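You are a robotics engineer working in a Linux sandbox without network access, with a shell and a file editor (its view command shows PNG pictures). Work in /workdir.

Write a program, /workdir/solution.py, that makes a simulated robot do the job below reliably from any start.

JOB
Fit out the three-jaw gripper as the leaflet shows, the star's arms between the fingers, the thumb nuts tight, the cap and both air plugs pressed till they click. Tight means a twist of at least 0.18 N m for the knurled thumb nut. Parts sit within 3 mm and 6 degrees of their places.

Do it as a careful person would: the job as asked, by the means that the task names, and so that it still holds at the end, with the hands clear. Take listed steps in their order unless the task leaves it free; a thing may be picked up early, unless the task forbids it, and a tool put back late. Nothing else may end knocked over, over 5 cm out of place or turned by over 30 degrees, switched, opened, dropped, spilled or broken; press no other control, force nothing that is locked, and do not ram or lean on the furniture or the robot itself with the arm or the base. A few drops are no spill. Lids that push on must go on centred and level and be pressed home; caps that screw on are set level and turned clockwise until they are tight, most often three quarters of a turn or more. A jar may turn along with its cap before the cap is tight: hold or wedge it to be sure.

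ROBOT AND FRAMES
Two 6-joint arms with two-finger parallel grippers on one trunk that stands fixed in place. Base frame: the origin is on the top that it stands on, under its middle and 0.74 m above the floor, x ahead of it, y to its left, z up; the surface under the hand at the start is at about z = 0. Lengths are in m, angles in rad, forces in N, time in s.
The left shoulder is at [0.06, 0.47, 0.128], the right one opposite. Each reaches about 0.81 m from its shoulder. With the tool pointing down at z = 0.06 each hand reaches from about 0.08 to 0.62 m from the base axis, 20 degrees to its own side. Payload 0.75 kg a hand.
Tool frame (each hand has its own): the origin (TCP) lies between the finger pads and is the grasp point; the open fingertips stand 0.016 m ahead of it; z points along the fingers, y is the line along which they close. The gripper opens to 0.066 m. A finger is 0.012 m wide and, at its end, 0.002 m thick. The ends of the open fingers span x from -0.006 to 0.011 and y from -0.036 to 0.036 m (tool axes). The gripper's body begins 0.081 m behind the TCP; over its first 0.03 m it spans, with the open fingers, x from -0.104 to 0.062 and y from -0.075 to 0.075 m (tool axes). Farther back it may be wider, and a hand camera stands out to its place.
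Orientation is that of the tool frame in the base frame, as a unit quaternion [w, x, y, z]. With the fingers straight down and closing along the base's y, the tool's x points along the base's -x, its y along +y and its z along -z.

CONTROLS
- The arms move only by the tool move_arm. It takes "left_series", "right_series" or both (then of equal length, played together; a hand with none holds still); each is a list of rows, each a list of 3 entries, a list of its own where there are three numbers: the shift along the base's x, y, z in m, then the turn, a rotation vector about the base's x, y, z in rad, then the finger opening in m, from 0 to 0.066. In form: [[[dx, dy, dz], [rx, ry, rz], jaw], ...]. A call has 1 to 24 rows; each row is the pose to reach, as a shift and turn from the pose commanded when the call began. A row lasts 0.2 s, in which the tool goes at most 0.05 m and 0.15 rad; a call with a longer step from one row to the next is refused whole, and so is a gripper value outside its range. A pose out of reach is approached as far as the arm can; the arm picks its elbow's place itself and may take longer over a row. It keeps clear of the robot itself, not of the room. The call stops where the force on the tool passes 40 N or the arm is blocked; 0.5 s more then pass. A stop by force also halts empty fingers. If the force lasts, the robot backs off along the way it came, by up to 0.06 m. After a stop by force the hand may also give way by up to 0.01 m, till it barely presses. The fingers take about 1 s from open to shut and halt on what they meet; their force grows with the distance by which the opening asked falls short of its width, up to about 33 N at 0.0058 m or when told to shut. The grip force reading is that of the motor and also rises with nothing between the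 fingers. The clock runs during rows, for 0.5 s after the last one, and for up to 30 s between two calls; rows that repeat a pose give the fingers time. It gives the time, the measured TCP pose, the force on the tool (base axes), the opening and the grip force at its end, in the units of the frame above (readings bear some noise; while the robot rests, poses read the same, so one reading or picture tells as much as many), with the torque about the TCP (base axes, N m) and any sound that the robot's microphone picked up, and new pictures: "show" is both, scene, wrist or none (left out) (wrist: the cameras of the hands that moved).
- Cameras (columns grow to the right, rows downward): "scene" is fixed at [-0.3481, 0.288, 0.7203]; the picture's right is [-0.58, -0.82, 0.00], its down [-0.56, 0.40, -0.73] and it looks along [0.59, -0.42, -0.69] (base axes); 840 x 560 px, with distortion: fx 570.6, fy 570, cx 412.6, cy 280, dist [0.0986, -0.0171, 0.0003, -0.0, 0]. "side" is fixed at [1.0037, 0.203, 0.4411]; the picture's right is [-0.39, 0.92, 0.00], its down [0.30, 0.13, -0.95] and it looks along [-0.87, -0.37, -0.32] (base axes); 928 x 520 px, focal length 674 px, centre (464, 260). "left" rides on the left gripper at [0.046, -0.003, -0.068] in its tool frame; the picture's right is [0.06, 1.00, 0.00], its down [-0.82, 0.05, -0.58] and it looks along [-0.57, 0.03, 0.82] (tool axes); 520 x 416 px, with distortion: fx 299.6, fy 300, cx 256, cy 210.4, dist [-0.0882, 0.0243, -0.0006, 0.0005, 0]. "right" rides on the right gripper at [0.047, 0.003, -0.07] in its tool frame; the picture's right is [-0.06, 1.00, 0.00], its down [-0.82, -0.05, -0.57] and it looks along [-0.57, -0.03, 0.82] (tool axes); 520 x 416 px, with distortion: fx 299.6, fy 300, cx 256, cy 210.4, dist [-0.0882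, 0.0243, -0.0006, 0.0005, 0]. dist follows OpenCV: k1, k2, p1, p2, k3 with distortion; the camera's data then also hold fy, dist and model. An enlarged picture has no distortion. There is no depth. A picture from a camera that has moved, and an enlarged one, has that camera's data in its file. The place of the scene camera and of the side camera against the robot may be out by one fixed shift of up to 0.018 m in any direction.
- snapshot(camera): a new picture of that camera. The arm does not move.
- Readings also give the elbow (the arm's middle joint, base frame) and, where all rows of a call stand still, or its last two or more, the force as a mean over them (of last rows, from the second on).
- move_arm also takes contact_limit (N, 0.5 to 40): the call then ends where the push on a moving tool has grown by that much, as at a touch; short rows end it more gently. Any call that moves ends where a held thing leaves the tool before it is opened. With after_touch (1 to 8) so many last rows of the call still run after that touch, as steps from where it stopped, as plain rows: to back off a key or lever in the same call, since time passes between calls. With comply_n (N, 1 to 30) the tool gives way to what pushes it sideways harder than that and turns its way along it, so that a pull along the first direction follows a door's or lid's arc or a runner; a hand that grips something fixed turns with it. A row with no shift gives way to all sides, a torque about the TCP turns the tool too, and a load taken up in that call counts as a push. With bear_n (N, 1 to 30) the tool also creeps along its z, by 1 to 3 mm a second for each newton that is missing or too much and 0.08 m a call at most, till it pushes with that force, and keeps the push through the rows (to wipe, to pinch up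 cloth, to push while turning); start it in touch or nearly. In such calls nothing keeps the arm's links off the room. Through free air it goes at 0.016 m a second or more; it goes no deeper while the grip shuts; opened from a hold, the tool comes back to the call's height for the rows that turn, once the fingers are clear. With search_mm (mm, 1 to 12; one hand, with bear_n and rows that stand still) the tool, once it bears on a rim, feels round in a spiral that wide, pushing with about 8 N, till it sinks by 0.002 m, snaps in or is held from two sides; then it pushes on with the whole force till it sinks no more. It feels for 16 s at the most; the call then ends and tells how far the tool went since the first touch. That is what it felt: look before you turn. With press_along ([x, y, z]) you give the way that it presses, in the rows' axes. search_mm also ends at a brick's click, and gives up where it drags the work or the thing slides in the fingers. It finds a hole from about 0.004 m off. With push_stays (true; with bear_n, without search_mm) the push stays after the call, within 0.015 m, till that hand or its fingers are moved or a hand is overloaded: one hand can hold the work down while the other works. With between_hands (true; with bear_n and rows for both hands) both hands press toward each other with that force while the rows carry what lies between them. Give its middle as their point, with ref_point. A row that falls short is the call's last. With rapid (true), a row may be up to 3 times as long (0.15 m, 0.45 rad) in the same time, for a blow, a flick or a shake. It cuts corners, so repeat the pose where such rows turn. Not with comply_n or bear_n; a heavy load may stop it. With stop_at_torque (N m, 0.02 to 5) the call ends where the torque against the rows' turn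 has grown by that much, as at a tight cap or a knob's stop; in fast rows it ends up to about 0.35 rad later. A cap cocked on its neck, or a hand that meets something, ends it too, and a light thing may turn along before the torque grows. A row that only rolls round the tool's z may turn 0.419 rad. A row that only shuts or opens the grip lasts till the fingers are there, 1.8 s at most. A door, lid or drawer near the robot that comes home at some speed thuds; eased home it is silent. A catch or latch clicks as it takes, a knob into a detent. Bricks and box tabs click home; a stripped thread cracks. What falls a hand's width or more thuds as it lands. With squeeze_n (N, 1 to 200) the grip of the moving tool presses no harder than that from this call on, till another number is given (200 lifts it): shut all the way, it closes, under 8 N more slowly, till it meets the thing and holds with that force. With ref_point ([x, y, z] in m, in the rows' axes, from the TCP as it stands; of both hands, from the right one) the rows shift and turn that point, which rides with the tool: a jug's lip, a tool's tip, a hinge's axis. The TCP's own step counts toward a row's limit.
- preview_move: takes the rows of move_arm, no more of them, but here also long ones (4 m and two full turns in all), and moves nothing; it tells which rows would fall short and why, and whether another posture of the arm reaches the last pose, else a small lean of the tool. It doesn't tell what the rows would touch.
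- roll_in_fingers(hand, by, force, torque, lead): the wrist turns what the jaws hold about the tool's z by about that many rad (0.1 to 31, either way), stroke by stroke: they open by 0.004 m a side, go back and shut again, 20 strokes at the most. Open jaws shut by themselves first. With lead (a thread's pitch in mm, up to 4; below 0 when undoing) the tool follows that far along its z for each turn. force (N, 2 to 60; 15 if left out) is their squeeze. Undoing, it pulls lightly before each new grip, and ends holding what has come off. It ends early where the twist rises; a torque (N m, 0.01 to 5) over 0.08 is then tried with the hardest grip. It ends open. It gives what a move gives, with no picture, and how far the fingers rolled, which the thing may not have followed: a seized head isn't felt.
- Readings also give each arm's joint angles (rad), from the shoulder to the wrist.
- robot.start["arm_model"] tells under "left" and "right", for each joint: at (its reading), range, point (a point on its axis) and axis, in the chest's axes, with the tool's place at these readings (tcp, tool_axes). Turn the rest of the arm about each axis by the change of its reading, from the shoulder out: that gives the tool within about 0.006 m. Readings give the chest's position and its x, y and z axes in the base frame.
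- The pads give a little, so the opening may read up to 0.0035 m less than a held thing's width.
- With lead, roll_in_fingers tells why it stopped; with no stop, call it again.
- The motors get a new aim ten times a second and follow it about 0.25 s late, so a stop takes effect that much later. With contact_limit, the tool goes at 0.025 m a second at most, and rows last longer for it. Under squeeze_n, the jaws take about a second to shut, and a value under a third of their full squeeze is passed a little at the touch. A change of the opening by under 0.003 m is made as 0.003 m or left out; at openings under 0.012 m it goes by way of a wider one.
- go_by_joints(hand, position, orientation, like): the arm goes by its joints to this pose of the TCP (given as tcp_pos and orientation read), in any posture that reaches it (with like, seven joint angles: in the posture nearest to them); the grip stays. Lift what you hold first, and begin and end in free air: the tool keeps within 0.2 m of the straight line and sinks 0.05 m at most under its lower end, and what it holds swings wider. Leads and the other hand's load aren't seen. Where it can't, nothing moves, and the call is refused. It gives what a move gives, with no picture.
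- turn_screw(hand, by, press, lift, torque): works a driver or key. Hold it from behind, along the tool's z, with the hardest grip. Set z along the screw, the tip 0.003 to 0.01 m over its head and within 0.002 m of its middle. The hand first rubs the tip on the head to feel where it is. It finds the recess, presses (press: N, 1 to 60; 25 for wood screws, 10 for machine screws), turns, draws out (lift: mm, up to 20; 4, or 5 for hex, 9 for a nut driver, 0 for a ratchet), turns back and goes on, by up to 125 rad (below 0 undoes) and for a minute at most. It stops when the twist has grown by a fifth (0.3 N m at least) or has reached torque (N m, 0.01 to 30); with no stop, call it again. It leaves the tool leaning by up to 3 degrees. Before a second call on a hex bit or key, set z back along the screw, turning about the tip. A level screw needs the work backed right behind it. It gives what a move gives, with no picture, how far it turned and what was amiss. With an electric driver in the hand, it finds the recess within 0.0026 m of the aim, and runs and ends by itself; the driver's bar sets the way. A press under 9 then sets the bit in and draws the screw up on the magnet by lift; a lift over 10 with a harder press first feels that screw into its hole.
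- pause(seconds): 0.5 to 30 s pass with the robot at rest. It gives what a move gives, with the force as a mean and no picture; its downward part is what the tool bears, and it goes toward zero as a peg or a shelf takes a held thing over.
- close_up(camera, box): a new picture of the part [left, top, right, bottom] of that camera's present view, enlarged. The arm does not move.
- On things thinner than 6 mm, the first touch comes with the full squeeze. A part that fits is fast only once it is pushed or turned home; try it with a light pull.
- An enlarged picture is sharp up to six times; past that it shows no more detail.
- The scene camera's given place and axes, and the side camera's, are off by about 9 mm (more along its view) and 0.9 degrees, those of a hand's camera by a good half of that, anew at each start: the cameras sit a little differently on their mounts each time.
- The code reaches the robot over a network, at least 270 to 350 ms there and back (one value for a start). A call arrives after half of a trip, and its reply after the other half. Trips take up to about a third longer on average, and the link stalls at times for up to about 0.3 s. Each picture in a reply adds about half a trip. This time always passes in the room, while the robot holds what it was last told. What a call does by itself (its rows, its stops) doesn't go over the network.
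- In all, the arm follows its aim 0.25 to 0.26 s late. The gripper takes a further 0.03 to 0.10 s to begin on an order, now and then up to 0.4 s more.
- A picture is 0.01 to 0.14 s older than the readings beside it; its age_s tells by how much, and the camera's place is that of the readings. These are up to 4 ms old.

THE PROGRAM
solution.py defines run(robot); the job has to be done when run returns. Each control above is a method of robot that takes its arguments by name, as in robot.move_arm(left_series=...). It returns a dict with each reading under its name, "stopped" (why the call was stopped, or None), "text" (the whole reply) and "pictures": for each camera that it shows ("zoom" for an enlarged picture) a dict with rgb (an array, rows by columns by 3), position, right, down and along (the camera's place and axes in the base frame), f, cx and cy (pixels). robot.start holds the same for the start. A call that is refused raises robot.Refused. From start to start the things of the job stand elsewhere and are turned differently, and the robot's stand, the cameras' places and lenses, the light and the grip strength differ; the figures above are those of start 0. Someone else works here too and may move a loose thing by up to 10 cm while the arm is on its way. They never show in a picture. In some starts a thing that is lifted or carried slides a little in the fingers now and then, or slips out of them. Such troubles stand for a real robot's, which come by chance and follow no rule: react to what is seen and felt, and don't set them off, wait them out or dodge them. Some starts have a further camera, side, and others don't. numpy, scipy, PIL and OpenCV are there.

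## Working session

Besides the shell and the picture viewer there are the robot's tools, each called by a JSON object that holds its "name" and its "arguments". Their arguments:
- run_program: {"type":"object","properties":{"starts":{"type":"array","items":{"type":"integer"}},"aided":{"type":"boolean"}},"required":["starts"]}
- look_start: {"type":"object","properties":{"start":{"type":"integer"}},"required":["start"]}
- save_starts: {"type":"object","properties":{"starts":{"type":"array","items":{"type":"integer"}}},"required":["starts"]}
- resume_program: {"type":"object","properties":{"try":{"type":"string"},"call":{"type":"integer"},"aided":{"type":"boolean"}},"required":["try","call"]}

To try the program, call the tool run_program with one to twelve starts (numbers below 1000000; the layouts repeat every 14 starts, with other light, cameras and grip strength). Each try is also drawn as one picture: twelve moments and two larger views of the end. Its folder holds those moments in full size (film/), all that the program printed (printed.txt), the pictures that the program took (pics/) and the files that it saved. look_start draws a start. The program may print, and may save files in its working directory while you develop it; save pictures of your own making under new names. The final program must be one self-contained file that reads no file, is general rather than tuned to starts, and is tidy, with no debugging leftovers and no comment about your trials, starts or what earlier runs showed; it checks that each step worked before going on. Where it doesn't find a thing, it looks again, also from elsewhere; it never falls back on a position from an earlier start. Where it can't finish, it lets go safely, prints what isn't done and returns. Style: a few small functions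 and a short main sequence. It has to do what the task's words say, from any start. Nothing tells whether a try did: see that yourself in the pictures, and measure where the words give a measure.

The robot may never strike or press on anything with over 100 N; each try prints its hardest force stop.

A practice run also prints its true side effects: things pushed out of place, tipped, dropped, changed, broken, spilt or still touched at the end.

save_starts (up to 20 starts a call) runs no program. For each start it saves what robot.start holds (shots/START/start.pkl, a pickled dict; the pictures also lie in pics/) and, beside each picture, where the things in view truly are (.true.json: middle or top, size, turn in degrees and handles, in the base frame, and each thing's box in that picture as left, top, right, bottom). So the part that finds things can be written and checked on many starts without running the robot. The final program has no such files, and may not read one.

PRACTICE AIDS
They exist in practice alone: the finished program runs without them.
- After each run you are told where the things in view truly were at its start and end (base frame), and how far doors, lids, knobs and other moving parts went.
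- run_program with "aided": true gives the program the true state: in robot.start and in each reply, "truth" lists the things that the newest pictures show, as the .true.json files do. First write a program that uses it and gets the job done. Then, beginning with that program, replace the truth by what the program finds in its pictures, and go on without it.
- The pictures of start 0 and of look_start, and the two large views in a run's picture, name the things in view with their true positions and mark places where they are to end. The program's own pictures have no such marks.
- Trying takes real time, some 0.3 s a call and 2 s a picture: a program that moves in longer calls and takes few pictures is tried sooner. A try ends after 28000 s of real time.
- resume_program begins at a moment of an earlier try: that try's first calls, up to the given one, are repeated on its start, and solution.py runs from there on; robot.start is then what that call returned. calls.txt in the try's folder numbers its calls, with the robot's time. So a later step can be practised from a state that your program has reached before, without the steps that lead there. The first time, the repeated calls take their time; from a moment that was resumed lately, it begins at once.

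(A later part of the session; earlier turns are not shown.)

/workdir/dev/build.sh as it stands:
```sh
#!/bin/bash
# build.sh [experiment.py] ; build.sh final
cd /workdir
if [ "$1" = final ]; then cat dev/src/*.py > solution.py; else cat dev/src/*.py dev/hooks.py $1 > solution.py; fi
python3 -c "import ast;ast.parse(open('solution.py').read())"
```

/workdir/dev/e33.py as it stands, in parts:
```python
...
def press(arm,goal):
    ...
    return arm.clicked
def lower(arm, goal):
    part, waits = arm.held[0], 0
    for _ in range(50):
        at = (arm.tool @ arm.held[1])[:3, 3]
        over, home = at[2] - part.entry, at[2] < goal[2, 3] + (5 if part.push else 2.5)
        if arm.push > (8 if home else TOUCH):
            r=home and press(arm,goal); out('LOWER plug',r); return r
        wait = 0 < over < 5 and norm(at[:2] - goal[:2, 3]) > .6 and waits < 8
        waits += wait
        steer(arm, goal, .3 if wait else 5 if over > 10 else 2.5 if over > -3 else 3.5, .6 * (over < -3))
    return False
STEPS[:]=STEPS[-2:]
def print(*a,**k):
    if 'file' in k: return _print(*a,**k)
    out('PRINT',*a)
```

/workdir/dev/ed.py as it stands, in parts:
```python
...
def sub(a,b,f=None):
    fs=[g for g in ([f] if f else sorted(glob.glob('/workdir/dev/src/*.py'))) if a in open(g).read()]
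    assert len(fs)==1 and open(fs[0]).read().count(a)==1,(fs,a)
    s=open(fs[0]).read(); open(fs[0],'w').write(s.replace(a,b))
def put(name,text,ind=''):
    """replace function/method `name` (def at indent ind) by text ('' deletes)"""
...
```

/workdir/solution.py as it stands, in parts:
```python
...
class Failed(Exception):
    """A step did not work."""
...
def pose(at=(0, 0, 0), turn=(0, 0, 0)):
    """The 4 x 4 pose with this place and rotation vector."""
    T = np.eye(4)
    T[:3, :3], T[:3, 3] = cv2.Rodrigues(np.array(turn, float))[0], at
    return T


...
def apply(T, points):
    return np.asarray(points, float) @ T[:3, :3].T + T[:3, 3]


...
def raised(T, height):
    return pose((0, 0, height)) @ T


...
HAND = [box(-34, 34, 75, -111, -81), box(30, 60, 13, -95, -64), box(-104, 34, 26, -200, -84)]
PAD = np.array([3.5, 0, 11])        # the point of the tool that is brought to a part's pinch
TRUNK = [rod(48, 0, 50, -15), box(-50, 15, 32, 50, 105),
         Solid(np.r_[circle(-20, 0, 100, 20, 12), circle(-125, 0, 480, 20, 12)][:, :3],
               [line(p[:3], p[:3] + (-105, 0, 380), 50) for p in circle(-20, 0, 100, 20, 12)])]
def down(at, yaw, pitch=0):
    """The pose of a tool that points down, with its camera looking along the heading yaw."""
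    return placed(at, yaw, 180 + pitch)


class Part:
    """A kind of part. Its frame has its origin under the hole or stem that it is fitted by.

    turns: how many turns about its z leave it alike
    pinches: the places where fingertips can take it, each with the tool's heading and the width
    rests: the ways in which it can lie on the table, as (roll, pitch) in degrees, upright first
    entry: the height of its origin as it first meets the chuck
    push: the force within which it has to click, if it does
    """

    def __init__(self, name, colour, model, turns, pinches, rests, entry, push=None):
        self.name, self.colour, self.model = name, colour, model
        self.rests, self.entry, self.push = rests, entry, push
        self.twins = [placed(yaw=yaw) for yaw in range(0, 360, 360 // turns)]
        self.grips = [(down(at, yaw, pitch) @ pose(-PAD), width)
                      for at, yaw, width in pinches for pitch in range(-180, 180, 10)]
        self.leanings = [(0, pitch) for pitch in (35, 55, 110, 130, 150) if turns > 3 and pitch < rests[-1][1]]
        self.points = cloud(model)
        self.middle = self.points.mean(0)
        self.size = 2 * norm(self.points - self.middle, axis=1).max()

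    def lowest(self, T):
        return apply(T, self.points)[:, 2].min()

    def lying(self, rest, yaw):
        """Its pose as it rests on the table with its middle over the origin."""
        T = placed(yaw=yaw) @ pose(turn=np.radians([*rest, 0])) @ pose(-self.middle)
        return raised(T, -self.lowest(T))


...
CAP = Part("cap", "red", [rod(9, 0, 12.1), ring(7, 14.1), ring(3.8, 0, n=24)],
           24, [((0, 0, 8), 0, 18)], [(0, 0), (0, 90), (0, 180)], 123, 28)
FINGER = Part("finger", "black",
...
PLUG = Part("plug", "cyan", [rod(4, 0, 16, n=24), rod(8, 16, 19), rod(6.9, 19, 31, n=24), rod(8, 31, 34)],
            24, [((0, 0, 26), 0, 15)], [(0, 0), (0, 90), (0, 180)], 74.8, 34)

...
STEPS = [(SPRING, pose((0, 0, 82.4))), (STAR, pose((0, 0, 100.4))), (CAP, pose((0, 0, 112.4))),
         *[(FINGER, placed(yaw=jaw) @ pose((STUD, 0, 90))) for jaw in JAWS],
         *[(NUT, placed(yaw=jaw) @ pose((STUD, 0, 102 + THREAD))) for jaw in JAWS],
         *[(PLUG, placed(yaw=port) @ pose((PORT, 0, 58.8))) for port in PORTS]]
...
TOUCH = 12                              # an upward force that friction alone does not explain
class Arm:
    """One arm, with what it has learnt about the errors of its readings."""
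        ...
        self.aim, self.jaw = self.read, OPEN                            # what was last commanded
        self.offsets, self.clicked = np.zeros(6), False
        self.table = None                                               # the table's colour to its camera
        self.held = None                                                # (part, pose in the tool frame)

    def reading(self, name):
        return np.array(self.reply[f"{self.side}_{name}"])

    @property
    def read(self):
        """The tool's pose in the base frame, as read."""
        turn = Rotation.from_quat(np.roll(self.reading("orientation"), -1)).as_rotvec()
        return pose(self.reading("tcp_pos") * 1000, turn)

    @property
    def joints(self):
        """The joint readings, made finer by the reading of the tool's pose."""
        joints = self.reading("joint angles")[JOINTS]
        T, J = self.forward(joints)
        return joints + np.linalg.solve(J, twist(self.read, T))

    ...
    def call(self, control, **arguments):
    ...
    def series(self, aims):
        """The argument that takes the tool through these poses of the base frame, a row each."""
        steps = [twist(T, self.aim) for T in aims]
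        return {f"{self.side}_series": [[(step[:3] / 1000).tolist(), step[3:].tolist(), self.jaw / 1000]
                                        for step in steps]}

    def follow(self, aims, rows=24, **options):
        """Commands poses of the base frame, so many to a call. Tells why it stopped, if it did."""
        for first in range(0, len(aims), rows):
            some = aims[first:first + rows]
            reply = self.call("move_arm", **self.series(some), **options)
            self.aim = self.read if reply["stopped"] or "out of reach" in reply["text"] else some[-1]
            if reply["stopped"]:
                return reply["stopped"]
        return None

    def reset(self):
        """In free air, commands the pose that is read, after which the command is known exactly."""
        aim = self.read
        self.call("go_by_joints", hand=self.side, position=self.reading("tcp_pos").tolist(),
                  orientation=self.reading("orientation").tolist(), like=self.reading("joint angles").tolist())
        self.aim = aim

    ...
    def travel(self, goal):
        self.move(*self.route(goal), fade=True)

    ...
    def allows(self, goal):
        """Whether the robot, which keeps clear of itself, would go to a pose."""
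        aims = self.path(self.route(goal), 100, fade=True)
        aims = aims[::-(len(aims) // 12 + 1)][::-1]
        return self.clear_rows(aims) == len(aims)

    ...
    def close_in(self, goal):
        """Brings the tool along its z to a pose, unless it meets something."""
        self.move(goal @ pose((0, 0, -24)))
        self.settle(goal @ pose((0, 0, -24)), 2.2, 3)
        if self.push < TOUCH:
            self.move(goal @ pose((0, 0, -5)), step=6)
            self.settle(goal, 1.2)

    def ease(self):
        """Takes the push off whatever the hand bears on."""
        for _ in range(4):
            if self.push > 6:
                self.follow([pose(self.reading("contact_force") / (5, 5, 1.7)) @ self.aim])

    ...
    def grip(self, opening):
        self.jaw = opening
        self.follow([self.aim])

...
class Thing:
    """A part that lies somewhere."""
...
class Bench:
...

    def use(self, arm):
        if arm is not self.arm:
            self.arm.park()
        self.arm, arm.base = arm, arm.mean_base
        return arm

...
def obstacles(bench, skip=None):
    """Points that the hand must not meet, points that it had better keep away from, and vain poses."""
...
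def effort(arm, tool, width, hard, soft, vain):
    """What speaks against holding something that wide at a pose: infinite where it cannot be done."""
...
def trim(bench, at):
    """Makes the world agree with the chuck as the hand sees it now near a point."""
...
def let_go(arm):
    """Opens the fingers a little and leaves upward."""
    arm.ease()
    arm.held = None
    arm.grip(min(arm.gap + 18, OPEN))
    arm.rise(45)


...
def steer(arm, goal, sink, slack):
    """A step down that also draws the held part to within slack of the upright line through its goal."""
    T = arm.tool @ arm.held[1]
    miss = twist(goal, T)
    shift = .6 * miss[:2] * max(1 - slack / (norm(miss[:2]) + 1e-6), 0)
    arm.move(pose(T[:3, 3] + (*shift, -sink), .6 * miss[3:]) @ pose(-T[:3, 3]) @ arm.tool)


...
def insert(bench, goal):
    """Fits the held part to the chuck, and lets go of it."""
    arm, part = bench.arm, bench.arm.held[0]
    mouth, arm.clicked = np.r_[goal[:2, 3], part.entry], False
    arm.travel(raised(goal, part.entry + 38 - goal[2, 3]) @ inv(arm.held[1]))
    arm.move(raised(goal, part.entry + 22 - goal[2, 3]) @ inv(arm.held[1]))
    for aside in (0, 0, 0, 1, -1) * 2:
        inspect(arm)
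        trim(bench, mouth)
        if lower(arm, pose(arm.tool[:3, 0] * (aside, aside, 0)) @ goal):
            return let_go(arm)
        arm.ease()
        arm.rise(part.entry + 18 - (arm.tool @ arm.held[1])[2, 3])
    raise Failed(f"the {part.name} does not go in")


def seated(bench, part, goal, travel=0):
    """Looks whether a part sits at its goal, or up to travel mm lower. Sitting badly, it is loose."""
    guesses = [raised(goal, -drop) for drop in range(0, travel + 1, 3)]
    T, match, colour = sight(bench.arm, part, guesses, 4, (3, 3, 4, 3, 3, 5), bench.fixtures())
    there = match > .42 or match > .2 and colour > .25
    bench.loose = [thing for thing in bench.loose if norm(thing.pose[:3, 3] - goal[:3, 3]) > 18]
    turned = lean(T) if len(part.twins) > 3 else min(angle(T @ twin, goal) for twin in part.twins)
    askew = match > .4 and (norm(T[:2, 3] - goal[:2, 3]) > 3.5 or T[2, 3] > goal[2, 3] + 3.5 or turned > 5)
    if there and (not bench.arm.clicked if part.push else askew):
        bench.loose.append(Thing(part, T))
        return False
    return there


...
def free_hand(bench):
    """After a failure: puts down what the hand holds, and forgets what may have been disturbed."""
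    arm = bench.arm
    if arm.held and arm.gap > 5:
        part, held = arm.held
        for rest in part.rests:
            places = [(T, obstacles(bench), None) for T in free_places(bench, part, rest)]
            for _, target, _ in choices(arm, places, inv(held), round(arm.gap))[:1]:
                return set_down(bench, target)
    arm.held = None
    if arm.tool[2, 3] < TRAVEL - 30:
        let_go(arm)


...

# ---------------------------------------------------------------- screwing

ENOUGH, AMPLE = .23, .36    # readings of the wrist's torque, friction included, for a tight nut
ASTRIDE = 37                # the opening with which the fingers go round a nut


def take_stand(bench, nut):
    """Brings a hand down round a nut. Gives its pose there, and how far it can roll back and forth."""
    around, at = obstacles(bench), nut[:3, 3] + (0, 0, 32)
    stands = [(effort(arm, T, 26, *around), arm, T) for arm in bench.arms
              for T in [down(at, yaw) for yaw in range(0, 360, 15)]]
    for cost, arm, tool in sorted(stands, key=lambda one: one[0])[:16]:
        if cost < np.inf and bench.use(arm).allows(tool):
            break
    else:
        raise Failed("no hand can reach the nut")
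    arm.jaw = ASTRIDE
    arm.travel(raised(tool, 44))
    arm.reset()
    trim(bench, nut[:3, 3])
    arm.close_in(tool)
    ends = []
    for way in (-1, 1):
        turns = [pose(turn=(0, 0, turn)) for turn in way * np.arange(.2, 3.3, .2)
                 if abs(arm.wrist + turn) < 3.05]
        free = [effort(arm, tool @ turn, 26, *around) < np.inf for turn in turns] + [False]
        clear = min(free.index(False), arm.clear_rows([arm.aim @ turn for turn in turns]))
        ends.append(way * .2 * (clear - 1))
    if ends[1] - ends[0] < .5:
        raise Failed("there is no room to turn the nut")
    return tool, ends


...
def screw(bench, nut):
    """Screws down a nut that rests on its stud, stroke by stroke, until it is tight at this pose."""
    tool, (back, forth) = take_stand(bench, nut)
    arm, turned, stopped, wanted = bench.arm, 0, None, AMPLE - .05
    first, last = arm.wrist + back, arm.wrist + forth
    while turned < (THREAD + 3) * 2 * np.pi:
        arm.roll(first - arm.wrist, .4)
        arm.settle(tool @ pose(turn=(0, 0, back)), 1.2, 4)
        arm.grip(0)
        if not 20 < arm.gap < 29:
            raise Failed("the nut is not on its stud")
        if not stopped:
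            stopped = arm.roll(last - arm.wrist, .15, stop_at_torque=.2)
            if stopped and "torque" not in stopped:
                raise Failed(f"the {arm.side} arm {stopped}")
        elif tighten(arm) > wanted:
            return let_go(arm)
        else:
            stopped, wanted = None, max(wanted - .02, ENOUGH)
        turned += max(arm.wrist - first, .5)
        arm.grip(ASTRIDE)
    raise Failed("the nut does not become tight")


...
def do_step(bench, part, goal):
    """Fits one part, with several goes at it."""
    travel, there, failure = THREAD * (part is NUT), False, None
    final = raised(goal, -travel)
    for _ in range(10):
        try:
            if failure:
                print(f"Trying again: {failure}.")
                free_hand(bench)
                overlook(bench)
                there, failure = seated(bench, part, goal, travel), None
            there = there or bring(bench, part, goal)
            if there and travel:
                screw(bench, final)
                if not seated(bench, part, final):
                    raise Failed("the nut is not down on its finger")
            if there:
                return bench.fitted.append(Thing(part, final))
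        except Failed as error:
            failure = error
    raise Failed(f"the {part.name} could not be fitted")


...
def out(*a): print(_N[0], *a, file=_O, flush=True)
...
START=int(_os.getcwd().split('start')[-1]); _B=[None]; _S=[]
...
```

```bash
cd /workdir; cat dev/src/20_vision* dev/src/40_calib*; cat dev/hooks.py; cat dev/ed.py dev/sum.sh dev/tq.sh dev/show.sh
```

```text
# ---------------------------------------------------------------- pictures

TABLE = np.array([.8, .76, .64])    # the colour that the table is given before colours are told apart
COLOURS = {"table": ((20, .1, .42), (75, .38, 9)), "blue": ((210.5, .3, .15), (245, 2, 9)),
           "green": ((75, .28, .1), (165, 2, 9)), "yellow": ((25, .29, .5), (80, 2, 9)),
           "red": ((-30, .38, .2), (18, 2, 9)), "cyan": ((165, .25, .2), (210.5, 2, 9)),
           "black": ((-30, 0, 0), (330, .5, .42))}      # least and most hue, saturation and value


def grown(mask, pixels):
    return cv2.dilate(mask.astype(np.uint8), np.ones((2 * pixels + 1,) * 2)) > 0


def blobs(mask):
    """The connected pieces of a mask that are more than specks, the largest first."""
    _, labels, stats, _ = cv2.connectedComponentsWithStats(mask.astype(np.uint8))
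    return [labels == k for k in np.argsort(-stats[:, -1]) if k and stats[k, -1] > 11]


class Picture:
    """A picture with its camera's data and colour gradients."""

    def __init__(self, data):
        self.rgb, self.size = data["rgb"], np.array(data["rgb"].shape[1::-1])
        self.focal = np.array([data["f"], data.get("fy", data["f"])])
        self.centre = np.array([data["cx"], data["cy"]])
        self.dist = np.array(data.get("dist", np.zeros(5)), float)
        self.read = framed(data["position"], [data["right"], data["down"], data["along"]])
        soft = cv2.GaussianBlur(16 * np.sqrt(self.rgb.astype(np.float32) + 6), (0, 0), .9)
        self.slopes = [cv2.Sobel(soft, -1, dx, 1 - dx, scale=1 / 8) for dx in (1, 0)]
        self.noise = np.median(norm(self.slopes[0], axis=2))

    def project(self, points):
        q = points[..., :2] / np.maximum(points[..., 2:], 1)
        k1, k2, p1, p2, _ = self.dist
        r = (q * q).sum(-1, keepdims=True)
        q = q * (1 + r * (k1 + r * k2) + 2 * (q @ [p2, p1])[..., None]) + r * [p2, p1]
        return q * self.focal + self.centre

    def ground(self, camera, height):
        """For each pixel, the point of the world that it shows at a height, and its area there."""
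        q = (np.stack(np.meshgrid(*map(np.arange, self.size)), -1) - self.centre) / self.focal
        q = cv2.undistortPoints(q.reshape(-1, 1, 2), np.eye(3), self.dist).reshape(q.shape)
        rays = np.dstack([q, np.ones(q.shape[:2])]) @ camera[:3, :3].T
        depth = (camera[2, 3] - height) / np.maximum(-rays[..., 2], .01)
        return camera[:3, 3] + depth[..., None] * rays, depth ** 2 / self.focal.prod()

    def outline(self, bodies, view):
        """The mask of the pixels that (model, pose) pairs cover, with the world seen as view."""
        mask = np.zeros(self.size[::-1], np.uint8)
        for model, T in bodies:
            for solid in model:
                points = apply(view @ T, cloud([solid]))
                points = points[points[:, 2] > .4 * norm(points, axis=1)]
                if len(points):
                    cv2.fillConvexPoly(mask, cv2.convexHull(self.project(points).astype(np.int32)), 1)
        return grown(mask, 3)

    def colours(self, table):
        """The mask of each of COLOURS, and of all that is neither table nor blue, given the table's colour."""
        glare = table > 250     # what is overexposed on the table is made up from the blue
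        rgb = self.rgb / np.maximum(table, glare * TABLE * table[2] / TABLE[2])
        rgb = np.maximum(rgb, glare * (self.rgb > 250).cumprod(-1) * rgb[..., 2:])
        hsv = cv2.cvtColor(cv2.GaussianBlur(np.float32(rgb * TABLE), (0, 0), .7), cv2.COLOR_RGB2HSV)
        hsv[..., 0] = (hsv[..., 0] + 30) % 360 - 30
        masks = {name: ((hsv >= low) & (hsv < high)).all(-1) for name, (low, high) in COLOURS.items()}
        return {**masks, "other": ~grown(masks["table"] | masks["blue"], 1)}

    def shows(self, pixels):
        return ((pixels > 3) & (pixels < self.size - 4)).all(-1)

    def trace(self, T, samples):
        """The pixels of edge samples, and the edges' normals there."""
        at = self.project(apply(T, samples[:, :3]))
        along = self.project(apply(T, samples[:, :3] + .1 * samples[:, 3:])) - at
        return at, unit(along[:, ::-1] * [1, -1])

    def contrast(self, gx, gy, nx, ny):
        """The gradient along a normal, and from 0 to 1 how clearly it is an edge across it."""
        across = norm(gx * nx + gy * ny, axis=-1)
        clear = np.maximum(across - 1.5 * norm(gx * ny - gy * nx, axis=-1) - self.noise, 0)
        return across, clear / (clear + 3 * self.noise + 2)

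    def peaks(self, at, normal, reach):
        """The offsets and strengths of the picture's edges along each normal."""
        t = np.arange(-reach - 1, reach + 2.)
        grid = (at[:, None] + t[:, None] * normal[:, None]).astype(np.float32)
        g, strength = self.contrast(*(cv2.remap(s, grid, None, cv2.INTER_LINEAR) for s in self.slopes),
                                    *normal.T[:, :, None, None])
        a, b, c = g[:, :-2], g[:, 1:-1], g[:, 2:]
        offset = t[1:-1] + np.clip((c - a) / np.maximum(2 * (2 * b - a - c), 1e-6), -1, 1)
        return offset, strength[:, 1:-1] * ((b > a) & (b >= c))


def fit(picture, model, guess, doubt, reach, covers=(), axes=None):
    """Moves a model from a guessed pose onto the picture's edges, from up to reach mm away.

    Poses are in the camera's frame. doubt is the guess's, in mm and degrees, along the given axes
    or the model's own. Gives the pose and, from 0 to 1, how well its edges are matched in the
    direction where that is worst.
    """
    axes = np.kron(np.eye(2), (inv(guess) @ (guess if axes is None else axes))[:3, :3])
    T, prior = guess, axes / np.r_[doubt[:3], np.radians(doubt[3:])] ** 2 @ axes.T
    for spread in np.geomspace(max(reach * picture.focal[0] / norm(T[:3, 3]) / 2, 1.5), .7, 6):
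        samples = seen_edges(model, T, covers)
        samples = samples[picture.shows(picture.trace(T, samples)[0])]
        if len(samples) < 12:
            return guess, 0.
        at, normal = picture.trace(T, samples)
        offset, strength = picture.peaks(at, normal, int(2.5 * spread + 2))

        def shift(moved):
            return ((picture.project(apply(moved, samples[:, :3])) - at) * normal).sum(1)

        for _ in range(4):
            now = shift(T)
            J = np.stack([(shift(T @ pose(d[:3], d[3:])) - now) / 1e-4 for d in np.eye(6) * 1e-4], 1)
            miss = offset - now[:, None]
            pull = strength * np.exp(-.5 * (miss / spread) ** 2)
            weight = 1 / (pull.sum(1) + .25) / (4 * spread ** 2)
            strayed = inv(guess) @ T
            d = np.linalg.solve(J.T * (weight * pull.sum(1)) @ J + prior,
                                J.T @ (weight * (pull * miss).sum(1))
                                - prior @ np.r_[strayed[:3, 3], rotvec(strayed)])
            T = T @ pose(d[:3], d[3:])
    matched = (strength * (abs(miss) < 1.2)).max(1)
    return T, np.linalg.eigvals(inv(normal.T @ normal + np.eye(2)) @ (normal.T * matched) @ normal).real.min()


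def search(picture, model, guesses, shifts, blur, keep=4):
    """The best of the guessed poses, each moved by its best shift (camera's axes), by edge match."""
    width = max(blur * picture.focal[0] / norm(guesses[0][:3, 3]), 1.5)
    disc = cv2.getStructuringElement(cv2.MORPH_ELLIPSE, (2 * int(width) + 1,) * 2)
    maps = np.array([cv2.GaussianBlur(cv2.dilate(picture.contrast(*picture.slopes, *n)[1], disc),
                                      (0, 0), width / 2)
                     for n in circle(0, 0, 0, 1, 16)[:8, :2].tolist()])
    maps -= .5 * maps.mean(0)
    found = []
    for T in guesses:
        samples = seen_edges(model, T)
        samples = samples[::len(samples) // 200 + 1]
        way = np.rint(heading(picture.trace(T, samples)[1].T) / 22.5).astype(int) % 8
        at = picture.project(apply(T, samples[:, :3]) + shifts[:, None])
        shown = picture.shows(at)
        at = np.rint(at * shown[..., None]).astype(int)
        match = (maps[way, at[..., 1], at[..., 0]] * shown).mean(1)
        found.append((match.max(), pose(shifts[match.argmax()]) @ T))
    return [T for _, T in sorted(found, key=lambda one: -one[0])[:keep]]


def grid(T, span, step):
    """Shifts that cover a square in the xy plane of a pose."""
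    side = np.arange(-span, span + 1e-6, step)
    return np.array([(x, y, 0) for x in side for y in side]) @ T[:3, :3].T


def best(fits):
    return max(fits, key=lambda one: one[1])


# ---------------------------------------------------------------- calibration

def find_fingertips(arm):
    """Sets the camera's place on the tool by where it sees the open fingers."""
    picture, model = arm.look(apply(arm.tool, (3, 0, 16)), 100), fingers(arm.gap)
    guesses = [inv(arm.read_eye) @ pose((0, 0, z)) for z in range(-9, 10, 3)]
    T, match = best(fit(picture, model, T, (6, 6, 6, .15, .15, .15), 2)
                    for T in search(picture, model, guesses, grid(guesses[0], 14, 1), .8))
    if match > .55:
        arm.eye = inv(T)
    return match > .55


def find_chuck(arm, span, yaws):
    """The chuck's pose in the camera's frame from a rough idea of it, or None."""
    picture, guess = arm.look(), inv(arm.camera)
    found = search(picture, CHUCK, [guess @ placed(yaw=yaw) for yaw in yaws], grid(guess, span, 4), 2.5)
    T, _ = best(fit(picture, CHUCK, T, (30, 30, 15, 5, 5, 5), 10, arm.covers()) for T in found)
    T, match = best(fit(picture, CHUCK, T @ placed(yaw=yaw), (30, 30, 15, 5, 5, 5), 3, arm.covers())
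                    for yaw in (0, 120, 240))
    return (T, picture) if match > .4 else None


def adjust(arm, sightings, eye):
    """Fits the base's place, the joints' offsets and the camera's mount to sightings of the chuck."""
    def unpack(x):
        base = pose(x[:3], (0, 0, x[3]))
        return base, np.r_[0, x[4:9]], pose(np.add(x[9:12], (0, 0, 16)), x[12:]) @ pose((0, 0, -16)) @ eye

    def misses(x):
        base, offsets, mount = unpack(x)
        found = [[x[2] / 1.5], x[4:9] / (.015, .015, .06, .06, .03), x[9:12] / .4, x[12:] / .008]
        for joints, read, chuck in sightings:
            T = base @ arm.error(joints, offsets) @ read @ mount @ chuck
            found += [(apply(T, (0, 0, 90)) - (0, 0, 90)) / .25, rotvec(T) / .003]
        return np.concatenate(found)

    joints, read, chuck = sightings[0]
    rough = inv(read @ eye @ chuck)
    start = np.r_[rough[:2, 3], 0, np.radians(heading(rough[:, 0])), np.zeros(11)]
    solution = least_squares(misses, start, x_scale="jac", loss="soft_l1", f_scale=2).x
    arm.base, arm.offsets, arm.eye = unpack(solution)
    arm.mean_base = arm.base


def calibrate(arm, other):
    """Finds the chuck and learns the arm's errors from views of it in several postures."""
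    arm.reset()
    for swing in (25, 45, 5):
        arm.travel(arm.around(swing, 230, 200, 15))
        if find_fingertips(arm):
            break
    else:
        raise Failed(f"the {arm.side} camera does not show the fingertips")
    eye, sightings = arm.eye, []
    for swing, out in ((85, 310), (70, 340), (75, 400), (55, 370)):
        arm.base = arm.mean_base = pose((-150, 0, 0)) if other is None else other.base
        arm.travel(arm.around(swing, out, 280, 10))
        seen = find_chuck(arm, *((120, range(-180, 180, 6)) if other is None else (60, (-6, 0, 6))))
        if seen:
            break
    else:
        raise Failed("the chuck was not found")
    for view in ((0, 40, 200, 0), (70, 45, 170, 0), (-50, 50, 190, 0), (0, 130, 210, -25), None):
        if seen:
            sightings.append((arm.joints, seen[1].read @ inv(arm.read_eye), seen[0]))
            adjust(arm, sightings, eye)
        if view:
            turn, back, height, pitch = view
            yaw = arm.outward((0, 0)) + turn * np.sign(arm.pivots[1, 1])
            arm.travel(placed((20, 0, 0), yaw) @ down((-back + 30, 0, height), 0, pitch))
            seen = find_chuck(arm, 16, (-3, 0, 3))
    if len(sightings) < 4:
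        raise Failed(f"the {arm.side} arm could not be calibrated")



# ======== dev hooks
import pickle as _pk, time as _tm, traceback as _tb, os as _os
np.set_printoptions(precision=2, suppress=True, linewidth=220)
_O = open('out.txt', 'w'); _N = [0, 0]; _T0=_tm.time()
def out(*a): print(_N[0], *a, file=_O, flush=True)
_R = open('raw.pkl', 'wb'); _call0 = Arm.call
PARTS={p.name:p for p in (SPRING,STAR,CAP,FINGER,NUT,PLUG)}
START=int(_os.getcwd().split('start')[-1]); _B=[None]; _S=[]
def _things(l): return [(t.part.name,t.pose) for t in l]
def _call(self, control, **k):
    r = _call0(self, control, **k); _N[0] += 1
    _pk.dump((_N[0], self.side, control, k, {a: b for a, b in r.items() if a not in ('pictures',)}), _R); _R.flush()
    for c, p in r.get('pictures', {}).items():
        b=_B[0]
        _pk.dump(dict(pic=p, side=self.side, tool=self.tool, eye=self.eye, gap=self.gap, base=self.base, held=None if self.held is None else (self.held[0].name, self.held[1]), truth=r.get('truth'), table=self.table, bench=b and dict(base=b.base,loose=_things(b.loose),fitted=_things(b.fitted))), open(f'p{_N[0]:04d}.pkl', 'wb'))
    if control=='preview_move' and 'every row' not in r['text']: out('   ? ',r['text'][:150])
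    if control not in ('snapshot', 'close_up', 'preview_move'):
        extra = [l for l in r['text'].split('\n') if not l.startswith(('left_', 'right_', 'chest', 'time', 'left joints', 'right joints', 'stops so far', 'stopped'))]
        T = self.tool
        out('   .', self.side[0], len(k.get(self.side+'_series','')), 't%.0f' % r['time'], T[:3, 3].round(1), np.degrees(T[:2, 2]).round(1), 'F', self.reading('contact_force'), 'tz%.2f'%self.reading('wrist_torque')[2], 'w%.0f'%np.degrees(self.wrist), 'gap %.1f' % self.gap, (r['stopped'] or '')[:70], ' | '.join(extra)[:170])
    return r
Arm.call = _call
_fit0 = fit; _F = open('fits.pkl', 'wb'); _M=[]
def fit(picture, model, guess, doubt, reach, covers=(), axes=None):
    T, m = _fit0(picture, model, guess, doubt, reach, covers, axes); _M.append(round(float(m),2))
    _pk.dump((_N[0], next((n for n, p in PARTS.items() if p.model is model), 'chuck' if model is CHUCK else 'other'), guess, T, m), _F); _F.flush()
    return T, m
def _wrap(name,before=None,after=None):
    f=globals()[name]
    def g(*a,**k):
        s=before(*a,**k) if before else None; _M.clear()
        r=f(*a,**k)
        if after: after(s,r,*a,**k)
        return r
    globals()[name]=g
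def _d(T,O): return twist(T,O)[:3].round(1), np.degrees(twist(T,O)[3:]).round(1)
def _ps(T): return f'{T[:3,3].round(1)} lean {lean(T):.0f} yaw {heading(T[:,0]):.0f}'
_wrap('recognise',None,lambda s,r,b,p,at,fl,e=None: out('RECOG',p.name,at.round(),r and _ps(r.pose),_M,'' if e is None or not r else _d(r.pose,e)))
_wrap('inspect',lambda a:a.held[1],lambda s,r,a: out('inspect',max(_M),a.held[1][:3,3].round(1),*_d(a.held[1],s)))
_wrap('trim',lambda b,at:b.arm.base,lambda s,r,b,at: out('trim',_M,(apply(b.arm.base@inv(s),at)-at).round(1),_d(b.arm.base,s)[1]))
_wrap('steer',None,lambda s,r,a,g,*_: out('at',*_d(a.tool@a.held[1],g)))
_wrap('lower',None,lambda s,r,a,g: out('LOWER',a.held[0].name,r))
_wrap('sight',None,lambda s,r,a,p,g,*x,**k: a.held or out('SIGHT',p.name,round(r[1],2),round(r[2],2),*_d(r[0],g[0])))
_wrap('plan',lambda *a:_tm.process_time(),lambda s,r,b,t,g: out('PLAN',t[0].part.name,'cpu %.0f'%(_tm.process_time()-s),r and (r[0].side,'tilt %.0f/%.0f'%(180-lean(r[4]@r[1]),180-lean(r[5]@r[1])),'from',_ps(r[4]),'to',_ps(r[5]))))
_wrap('take_stand',None,lambda s,r,b,n: out('STAND',b.arm.side,np.degrees([b.arm.wrist,*r[1]]).round()))
_wrap('tighten',None,lambda s,r,a: out('TIGHTEN',r))
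_wrap('scan',None,lambda s,r,b: (out('SCAN',[t.part.name for t in b.loose]),np.save('ground.npy',b.ground)))
def _step(b,p,g):
    _B[0]=b; out('STEP',p.name,g[:3,3].round(),'wall %.0f cpu %.0f'%(_tm.time()-_T0,_tm.process_time()))
    _pk.dump(dict(arms=[{k:v for k,v in a.__dict__.items() if k not in('robot','wide','held','reply')} for a in b.arms],arm=b.arms.index(b.arm),base=b.base,loose=_things(b.loose),fitted=_things(b.fitted),ground=b.ground,n=_N[0],start=_S[0]),open(f'ck_{len(b.fitted)}.pkl','wb'))
_wrap('do_step',_step)
_print=print
def print(*a,**k):
    if 'file' not in k: out('PRINT',*a)
    _print(*a,**k)
def restore(robot,f):
    st=_pk.load(open(f,'rb')); now=robot.start; s0=st['start']
    _S[0]=s0; robot.start=s0; arms=[Arm(robot,'left'),Arm(robot,'right')]; robot.start=now
    for a,d in zip(arms,st['arms']): a.__dict__.update(d); a.reply={**s0,**now}
    b=Bench(arms); b.arm=arms[st['arm']]; b.base=st['base']; b.ground=st['ground']; _B[0]=b
    b.loose,b.fitted=([Thing(PARTS[n],T) for n,T in st[k]] for k in ('loose','fitted'))
    return b
_run0=run
def run(robot):
    _S.append(robot.start)
    try: (globals().get('experiment') or _run0)(robot)
    except Exception: out('CRASH',_tb.format_exc()); raise
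    finally: out('END wall %.0f cpu %.0f'%(_tm.time()-_T0,_tm.process_time()))
import glob
def sub(a,b,f=None):
    fs=[g for g in ([f] if f else sorted(glob.glob('/workdir/dev/src/*.py'))) if a in open(g).read()]
    assert len(fs)==1 and open(fs[0]).read().count(a)==1,(fs,a)
    s=open(fs[0]).read(); open(fs[0],'w').write(s.replace(a,b))
def put(name,text,ind=''):
    """replace function/method `name` (def at indent ind) by text ('' deletes)"""
    import re
    pat=re.compile(r'^'+ind+r'def '+name+r'\(.*?(?=^'+(r'\S' if not ind else r' {0,4}\S')+r'|\Z)',re.S|re.M)
    fs=[g for g in sorted(glob.glob('/workdir/dev/src/*.py')) if pat.search(open(g).read())]
    assert len(fs)==1,(name,fs)
    s=open(fs[0]).read(); m=pat.search(s); old=m.group(0); tail=old[len(old.rstrip('\n')):]
    open(fs[0],'w').write(s[:m.start()]+(text.strip('\n')+tail if text else '')+s[m.end():])
#!/bin/bash
# sum.sh RUN : one compact line per event
for d in /workdir/runs/$1_start*; do echo -n "== ${d##*_}: "; awk '
/ STEP /{printf "| %s@%s ",$3,$1} / LOWER .*False/{printf "x "} / TIGHTEN /{printf "T%s ",substr($3,1,1)} / STAND /{printf "S%s ",substr($3,1,1)}
/ PLAN /{printf "P%s ",($6=="None")?"0":substr($6,3,1) ($8 ~ /^0\/0/ ? "" : substr($8,1,length($8)-2))} / PRINT /{$1="";$2="";gsub(/Trying again: /,"");printf "<%s> ",substr($0,3,60)} / CRASH/{printf "CRASH "} / END /{print "END",$1,$4}' $d/out.txt; done
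#!/bin/bash
# torque history per nut
for d in /workdir/runs/$1_start*; do echo -n "${d##*_}:"; sed -E 's/\[[^]]*\]//g' $d/out.txt | awk '/ STAND /{printf "\n   "; on=1; tot=0; pw=""} / STEP /{on=0} on&&$2=="."{for(i=1;i<=NF;i++){if($i~/^tz/)t=substr($i,3); if($i~/^w-?[0-9]/)w=substr($i,2); if($i=="gap")g=$(i+1)}; if(g<30&&pw!=""&&w>pw)tot+=w-pw; if($0~/torque grew/)printf " S@%.1f",tot/360; else if(g<30&&pg<30&&$4==1&&w-pw>=0&&w-pw<5)printf " %s",t; pw=w; pg=g} / TIGHTEN /{printf " %s;",substr($3,1,1)}'; echo; done
#!/bin/bash
# compact log: merges 'at' lines into preceding move
awk '/^[0-9]+ at /{sub(/^[0-9]+ at/,"");printf " @%s",$0;next}{printf "\n%s",$0}END{print ""}' $1 | sed -E 's/ +/ /g; s/\[ /[/g; s/ \]/]/g; s/ tilt / /; s/ move / /' | cut -c1-${2:-190}
```

```bash
cd /workdir; dev/sum.sh 022 | cut -c1-700; for s in 42 43; do grep -n -B6 -A2 "steps farther" runs/022_start$s/out.txt | cut -c1-260; done
```

```text
== start42: | spring@35 P0 P0 Pl7/20 Pr | star@125 Pr10/10 | cap@170 Pl10/10 | finger@213 Pr | finger@252 Pr | finger@295 Pr | nut@335 Pl10/10 Sr T0 | nut@463 Pl Sl T0 T0 T0 T0 | nut@629 Pr10/10 <the right arm refused: row 1 steps farther than a row can; n> Pr10/10 Sr T0 | plug@749 Pl10/10 | plug@794 Pl10/10 END 847 2297
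== start43: | spring@35 Pl | star@103 Pr10/10 <the right arm refused: row 1 steps farther than a row can; n> Pr10/10 | cap@175 Pr10/10 | finger@240 Pr | finger@279 Pr10/10 x | finger@345 Pr | nut@382 Pl10/10 Sr T0 | nut@514 Pl10/10 Sl T0 | nut@630 Pl20/20 Sr T0 T0 T0 T0 | plug@777 Pl10/10 | plug@821 Pl10/10 END 871 2434
== start44: | spring@36 Pr10/10 | star@106 Pr | cap@140 Pl | finger@182 Pr10/10 | finger@227 Pr | finger@265 Pr | nut@300 Pl Sl T0 T0 T0 T0 | nut@456 Pl x Sr T0 T0 T0 | nut@646 Pl10/10 Sr T0 | plug@755 Pl x | plug@836 Pl END 886 2303
== start45: | spring@35 Pl | star@104 Pr | cap@142 Pl | finger@175 Pr10/10 | finger@219 Pr | finger@253 Pr P0 P0 P0 P0 P0 Pr5/15 Pr | nut@295 Pl Sl T0 T0 T0 | nut@428 Pl Sr T0 T0 T0 | nut@590 Pl10/10 Sr T0 T0 T0 | plug@741 Pl10/10 | plug@785 Pl12/0 END 833 2265
== start46: | spring@33 Pl18/20 | star@99 Pr | cap@145 Pl | finger@177 Pr10/10 | finger@227 Pr | finger@269 Pr | nut@305 Pl Sl T0 T0 T0 T0 T0 | nut@468 Pl Sl T0 | nut@605 Pl10/10 Sr T0 T0 T0 T0 | plug@748 Pl | plug@791 Pl END 838 2198
== start47: | spring@33 Pl <the fingers did not close well on the spring.> Pl | star@133 Pr | cap@169 Pl | finger@200 Pr10/10 | finger@241 Pr | finger@278 Pr20/20 | nut@316 Pl Sl T0 T0 T0 T0 | nut@478 Pl Sl T0 T0 T0 T0 | nut@641 Pl10/10 Sr T0 | plug@750 Pl | plug@796 Pl END 837 2257
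== start48: | spring@35 Pl | star@104 Pr10/10 | cap@159 Pl <the fingers met something beside the cap.> Pl <the fingers met something beside the cap.> Pl | finger@236 Pr10/10 | finger@278 Pr10/10 | finger@317 Pr | nut@352 Pl Sl T0 | nut@459 Pl Sr T0 T0 T0 T0 T0 T0 T0 | nut@683 Pl10/10 Sr T0 T0 T0 T0 T0 T0 T0 | plug@863 Pl x <the left arm stopped in row 1 (left hand): the force on the > Pl10/10 <the left arm stopped in row 1 (left hand): the force on the > Pl10/10 <the left arm stopped in row 1 (left hand): the force on the > Pl10/10 <the left arm stopped in row 1 (left hand): the force on the > Pl10/10 <the left arm stopped in row 1 (left hand): the force on the > Pl10/10 <the left arm stoppe
== start49: | spring@34 Pl | star@102 Pr | cap@139 Pl | finger@171 Pr | finger@211 Pr10/10 | finger@246 Pr | nut@286 Pl Sl T0 | nut@387 Pl Sr T0 | nut@524 Pl10/10 Sr T0 | plug@627 Pl | plug@679 Pl END 722 2026
== start50: | spring@35 Pr10/10 | star@107 Pr | cap@147 Pl | finger@182 Pr10/10 | finger@219 Pr x x | finger@307 Pr | nut@342 Pl Sl T0 T0 T0 | nut@475 Pl Sr T0 | nut@618 Pl10/10 Sr T0 T0 T0 T0 T0 T0 T0 T0 | plug@816 Pl x | plug@901 Pl END 945 2408
== start51: | spring@35 Pl10/10 Pl <the spring is no longer there.> Pl | star@141 Pr | cap@190 Pl | finger@230 Pr10/10 | finger@287 Pr | finger@323 Pr | nut@358 Pl Sl T0 | nut@463 Pl Sr T0 | nut@603 Pl10/10 Sr T0 | plug@707 Pl | plug@764 Pl END 813 2298
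== start52: | spring@37 Pl10/10 | star@107 Pr10/10 | cap@153 Pl | finger@197 Pr | finger@236 Pr | finger@272 Pr20/20 | nut@306 Pl Sr T0 | nut@428 Pr Sr T0 T0 T0 | nut@585 Pr20/20 Sr T0 T0 T0 | plug@727 Pl10/10 x | plug@797 Pl x END 884 2272
== start53: | spring@35 Pl | star@106 Pr | cap@142 Pl | finger@177 Pr10/10 | finger@218 Pr | finger@252 Pr <the fingers did not close well on the finger.> Pr | nut@307 Pl Sl T0 | nut@408 Pl Sr T0 | nut@556 Pl10/10 Sr T0 | plug@674 Pl10/10 | plug@725 Pl END 768 2073
782-630    . l 24 t1158 [-109.3  163.1  234.7] [ 0.5 -0.7] F [ 3.6 -9.2  4.2] tz0.00 w-90 gap 42.8  
783-631    . l 24 t1164 [-202.   355.5  234.5] [-1.2 -1.3] F [ 6.7 -4.7  3.7] tz0.03 w-5 gap 42.8  
784-632    . l 3 t1166 [-206.1  363.5  233.8] [-1.3 -1.6] F [ 7.3 -4.3  3.7] tz0.01 w-2 gap 42.8  
785-634 PLAN nut cpu 4 ('right', 'tilt 10/10', 'from', '[ 48.3 194.7  12.6] lean 0 yaw 115', 'to', '[ 34.5 -59.8 108. ] lean 0 yaw 120')
786-635    . r 24 t1172 [162.5  44.4 240.6] [0.2 2.2] F [ -6.1 -10.2  -6.1] tz-0.02 w15 gap 42.5  
787-636    . r 24 t1176 [ 70.1 147.  238.7] [-2.6  8.5] F [-1.9 -5.7 -0.7] tz0.02 w-9 gap 42.5  right hand out of reach, approached as far as the arm can: row 17 (row 17: the arm is stretched; short by 0.006 m and 0.017 rad)
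788:636 PRINT Trying again: the right arm refused: row 1 steps farther than a row can; nothing moved.
789-637    . r 23 t1182 [ 24.1  -5.2 204.5] [ 0.6 -1.1] F [ 3.7 11.8  4.2] tz0.00 w-5 gap 66.1  
790-638    . r 0 t1183 [ 23.8  -5.2 203.3] [ 0.6 -1.1] F [ 0.  -0.9  4. ] tz0.01 w-5 gap 66.1  
121-113    . r 4 t283 [-175.1 -223.5   23.6] [-9.8  0.1] F [0.4 0.6 3.6] tz0.05 w-19 gap 29.0  
122-114    . r 1 t284 [-175.9 -223.2   20.3] [-9.8  0.1] F [0.  0.1 3.8] tz0.06 w-19 gap 29.0  
123-115    . r 1 t286 [-175.9 -222.8   19.9] [-9.7  0.3] F [0.4 0.4 8.1] tz0.00 w-19 gap 13.1  
124-116    . r 7 t288 [-175.  -225.7   52.2] [-9.2 -0.1] F [ 1.   0.3 -7.7] tz-0.05 w-18 gap 13.1  
125-117 inspect 0.56 [29.7 -0.9 16.2] [-0.8 -1.9  1.2] [ 0.1  0.1 -0.3]
126-118    . r 24 t292 [-143.8 -217.4  190.7] [-9.2  0.1] F [-3.9 10.3  3.4] tz-0.01 w-12 gap 13.1  right hand out of reach, approached as far as the arm can: row 12 (row 12: the arm would meet the robot's body; short by 0.005 m and 0.017 rad)
127:118 PRINT Trying again: the right arm refused: row 1 steps farther than a row can; nothing moved.
128-119    . r 24 t298 [160.   78.6 198.7] [-5.5 10.1] F [-6.9 -8.6 -5.9] tz-0.03 w-8 gap 13.1  
129-120    . r 15 t302 [220.5 146.5  58.7] [-1.5 11.7] F [1.5 2.2 2.4] tz0.01 w-4 gap 13.1  
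```

```bash
cd /workdir/dev; cat > /tmp/p.py <<'EOF'
from ed import *
put('follow','''
    def follow(self, aims, rows=24, **options):
        """Commands poses of the base frame, so many to a call. Tells why it stopped, if it did."""
        while aims:
            some, aims = aims[:rows], aims[rows:]
            reply = self.call("move_arm", **self.series(some), **options)
            self.aim = some[-1]
            if reply["stopped"] or "out of reach" in reply["text"]:     # the command is now where the tool is
                self.aim, aims = self.read, aims and [some[-1], *aims]
            if reply["stopped"]:
                return reply["stopped"]
        return None
''','    ')
sub('''    def ease(self):''','''    def press(self, most):
        """Pushes straight down, giving way to the sides, until there is a click or so many newtons."""
        for _ in range(25):
            force = self.reading("contact_force")
            if self.clicked or norm(force) > most or self.follow([pose((*force[:2] / 14, -2.5)) @ self.aim]):
                break

    def ease(self):''')
sub('''    push: the force within which it has to click, if it does
''','''    clicks: whether it is pressed home till it clicks
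''')
sub('rests, entry, push=None):','rests, entry, clicks=False):')
sub('self.rests, self.entry, self.push = rests, entry, push','self.rests, self.entry, self.clicks = rests, entry, clicks')
sub('123, 28)','123, clicks=True)')
sub('74.8, 34)','74.8, clicks=True)')
sub('''PAD = np.array([3.5, 0, 11])        # the point of the tool that is brought to a part's pinch
''','''PAD = np.array([3.5, 0, 11])        # the point of the tool that is brought to a part's pinch
TIP = np.array([3.5, 0, 16])        # the middle of the fingers' ends
''')
put('lower','''
def lower(arm, goal):
    """Brings the held part down into its place. Tells whether it got there."""
    part, waits = arm.held[0], 0
    for _ in range(50):
        at = (arm.tool @ arm.held[1])[:3, 3]
        over, home = at[2] - part.entry, at[2] < goal[2, 3] + (5 if part.clicks else 2.5)
        if arm.clicked or arm.push > (8 if home else TOUCH):
            return arm.clicked or home
        if arm.gap < 5:
            break
        wait = 0 < over < 5 and norm(at[:2] - goal[:2, 3]) > .6 and waits < 8
        waits += wait
        steer(arm, goal, .3 if wait else 5 if over > 10 else 2.5 if over > -3 else 3.5, .6 * (over < -3))
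    return False
''')
sub('''    mouth, arm.clicked = np.r_[goal[:2, 3], part.entry], False
''','')
sub('trim(bench, mouth)','trim(bench, (*goal[:2, 3], part.entry))')
sub('''@ goal):
            return let_go(arm)''','''@ goal):
            if part.clicks:
                arm.press(33)
            return let_go(arm)''')
sub('''    if there and (not bench.arm.clicked if part.push else askew):
        bench.loose.append(Thing(part, T))
        return False
    return there
''','''    if there and askew and not bench.clicked:
        bench.loose.append(Thing(part, T))
        return False
    return there or bench.clicked
''')
sub('if arm.held and arm.gap > 5:','if arm.held and arm.gap > 5 and not arm.clicked:')
sub('''    def use(self, arm):''','''    @property
    def clicked(self):
        return any(arm.clicked for arm in self.arms)

    def use(self, arm):''')
sub('# ---------------------------------------------------------------- screwing','# ---------------------------------------------------------------- fastening')
sub('''ASTRIDE = 37                # the opening with which the fingers go round a nut
''','''KNURL, ASTRIDE = 26, 37     # a nut's width, and the opening with which the fingers go round it


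def stand_over(bench, at, point, width):
    """Brings the better hand upright over a place. Gives the pose that has a point of the tool there."""
    around = obstacles(bench)
    stands = [(effort(arm, T, width, *around), arm, T) for arm in bench.arms
              for T in [down(at, yaw) @ pose(-point) for yaw in range(0, 360, 15)]]
    for cost, arm, tool in sorted(stands, key=lambda one: one[0])[:16]:
        if cost < np.inf and bench.use(arm).allows(tool):
            arm.jaw = ASTRIDE
            arm.travel(raised(tool, 44))
            arm.reset()
            trim(bench, at)
            return tool
    raise Failed(f"no hand can stand over {np.round(at)}")


def press_home(bench, part, goal):
    """Presses with the shut fingertips on a part that sits in its place, till it clicks."""
    tool = stand_over(bench, apply(goal, (0, 0, part.points[:, 2].max())), TIP, 0)
    arm = bench.arm
    arm.grip(0)
    arm.close_in(raised(tool, 2))
    arm.press(39)
    let_go(arm)
    if not arm.clicked:
        raise Failed(f"the {part.name} does not click")
''')
sub('''    around, at = obstacles(bench), nut[:3, 3] + (0, 0, 32)
    stands = [(effort(arm, T, 26, *around), arm, T) for arm in bench.arms
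              for T in [down(at, yaw) for yaw in range(0, 360, 15)]]
    for cost, arm, tool in sorted(stands, key=lambda one: one[0])[:16]:
        if cost < np.inf and bench.use(arm).allows(tool):
            break
    else:
        raise Failed("no hand can reach the nut")
    arm.jaw = ASTRIDE
    arm.travel(raised(tool, 44))
    arm.reset()
    trim(bench, nut[:3, 3])
    arm.close_in(tool)
    ends = []
''','''    tool = stand_over(bench, nut[:3, 3], np.array([0, 0, 32]), KNURL)
    arm, around, ends = bench.arm, obstacles(bench), []
    arm.close_in(tool)
''')
sub('effort(arm, tool @ turn, 26, *around)','effort(arm, tool @ turn, KNURL, *around)')
sub('if not 20 < arm.gap < 29:','if not -6 < arm.gap - KNURL < 3:')
sub('''    final = raised(goal, -travel)
''','''    final = raised(goal, -travel)
    for arm in bench.arms:
        arm.clicked = False
''')
sub('''            if there and travel:
''','''            if there and part.clicks and not bench.clicked:
                press_home(bench, part, goal)
            if there and travel:
''')
EOF
python3 /tmp/p.py && cat e33.py | head -30; cat > e35.py <<'EOF'
STEPS[:]=STEPS[-2:]
_press0=Arm.press
def _press(self,most):
    if most<35 and START%2 and START!=48: out('PRINT skip in-grip press'); return
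    _press0(self,most); out('PRINT press',most,self.clicked,self.reading('contact_force'))
Arm.press=_press
EOF
cd ..; dev/build.sh dev/e35.py; grep -n "part.push\|\.push or" solution.py
```

```text
1079:        over, home = at[2] - part.entry, at[2] < goal[2, 3] + (5 if part.push else 2.5)
1080:        if part.push and arm.clicked:
1082:        if arm.push > ((part.push or 8) if home else TOUCH):
1083:            return home and not part.push
1116:    if there and (not bench.arm.clicked if part.push else askew):Traceback (most recent call last):
  File "/tmp/p.py", line 1, in <module>
    from ed import *
ModuleNotFoundError: No module named 'ed'
```

```bash
cd /workdir/dev; cp /tmp/p.py p_tmp.py && python3 p_tmp.py; rm p_tmp.py; cat e33.py | head -30; cat > e35.py <<'EOF'
STEPS[:]=STEPS[-2:]
_press0=Arm.press
def _press(self,most):
    if most<35 and START%2 and START!=48: out('PRINT skip in-grip press'); return
    _press0(self,most); out('PRINT press',most,self.clicked,self.reading('contact_force'))
Arm.press=_press
EOF
cd ..; dev/build.sh dev/e35.py; grep -n "part.push\|\.push or" solution.py
```

```text
_modes=list({48:'ABCBCBC'}.get(START,'BCBCBC' if START%2 else 'CBCBCB'))
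def press(arm,goal):
    mode=_modes.pop(0); out('PRINT MODE',mode)
    if mode=='C':
        for n in (14,18,22,26,30):
            arm.follow([arm.aim]*10,bear_n=n,comply_n=2,press_along=[0,0,-1]); arm.aim=arm.read
            out('PRINT bear',n,arm.clicked,_d(arm.tool@arm.held[1],goal)[0])
            if arm.clicked: return True
        return False
    for _ in range(25):
        F=arm.reading('contact_force')
        if arm.clicked or norm(F)>35: break
        if mode=='A': steer(arm,goal,3.5,.6)
        else: arm.follow([pose((*(F[:2]/8),-2.5))@arm.aim])
    return arm.clicked
def lower(arm, goal):
    part, waits = arm.held[0], 0
    for _ in range(50):
        at = (arm.tool @ arm.held[1])[:3, 3]
        over, home = at[2] - part.entry, at[2] < goal[2, 3] + (5 if part.push else 2.5)
        if arm.push > (8 if home else TOUCH):
            r=home and press(arm,goal); out('LOWER plug',r); return r
        wait = 0 < over < 5 and norm(at[:2] - goal[:2, 3]) > .6 and waits < 8
        waits += wait
        steer(arm, goal, .3 if wait else 5 if over > 10 else 2.5 if over > -3 else 3.5, .6 * (over < -3))
    return False
STEPS[:]=STEPS[-2:]
def print(*a,**k):
    if 'file' in k: return _print(*a,**k)
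```

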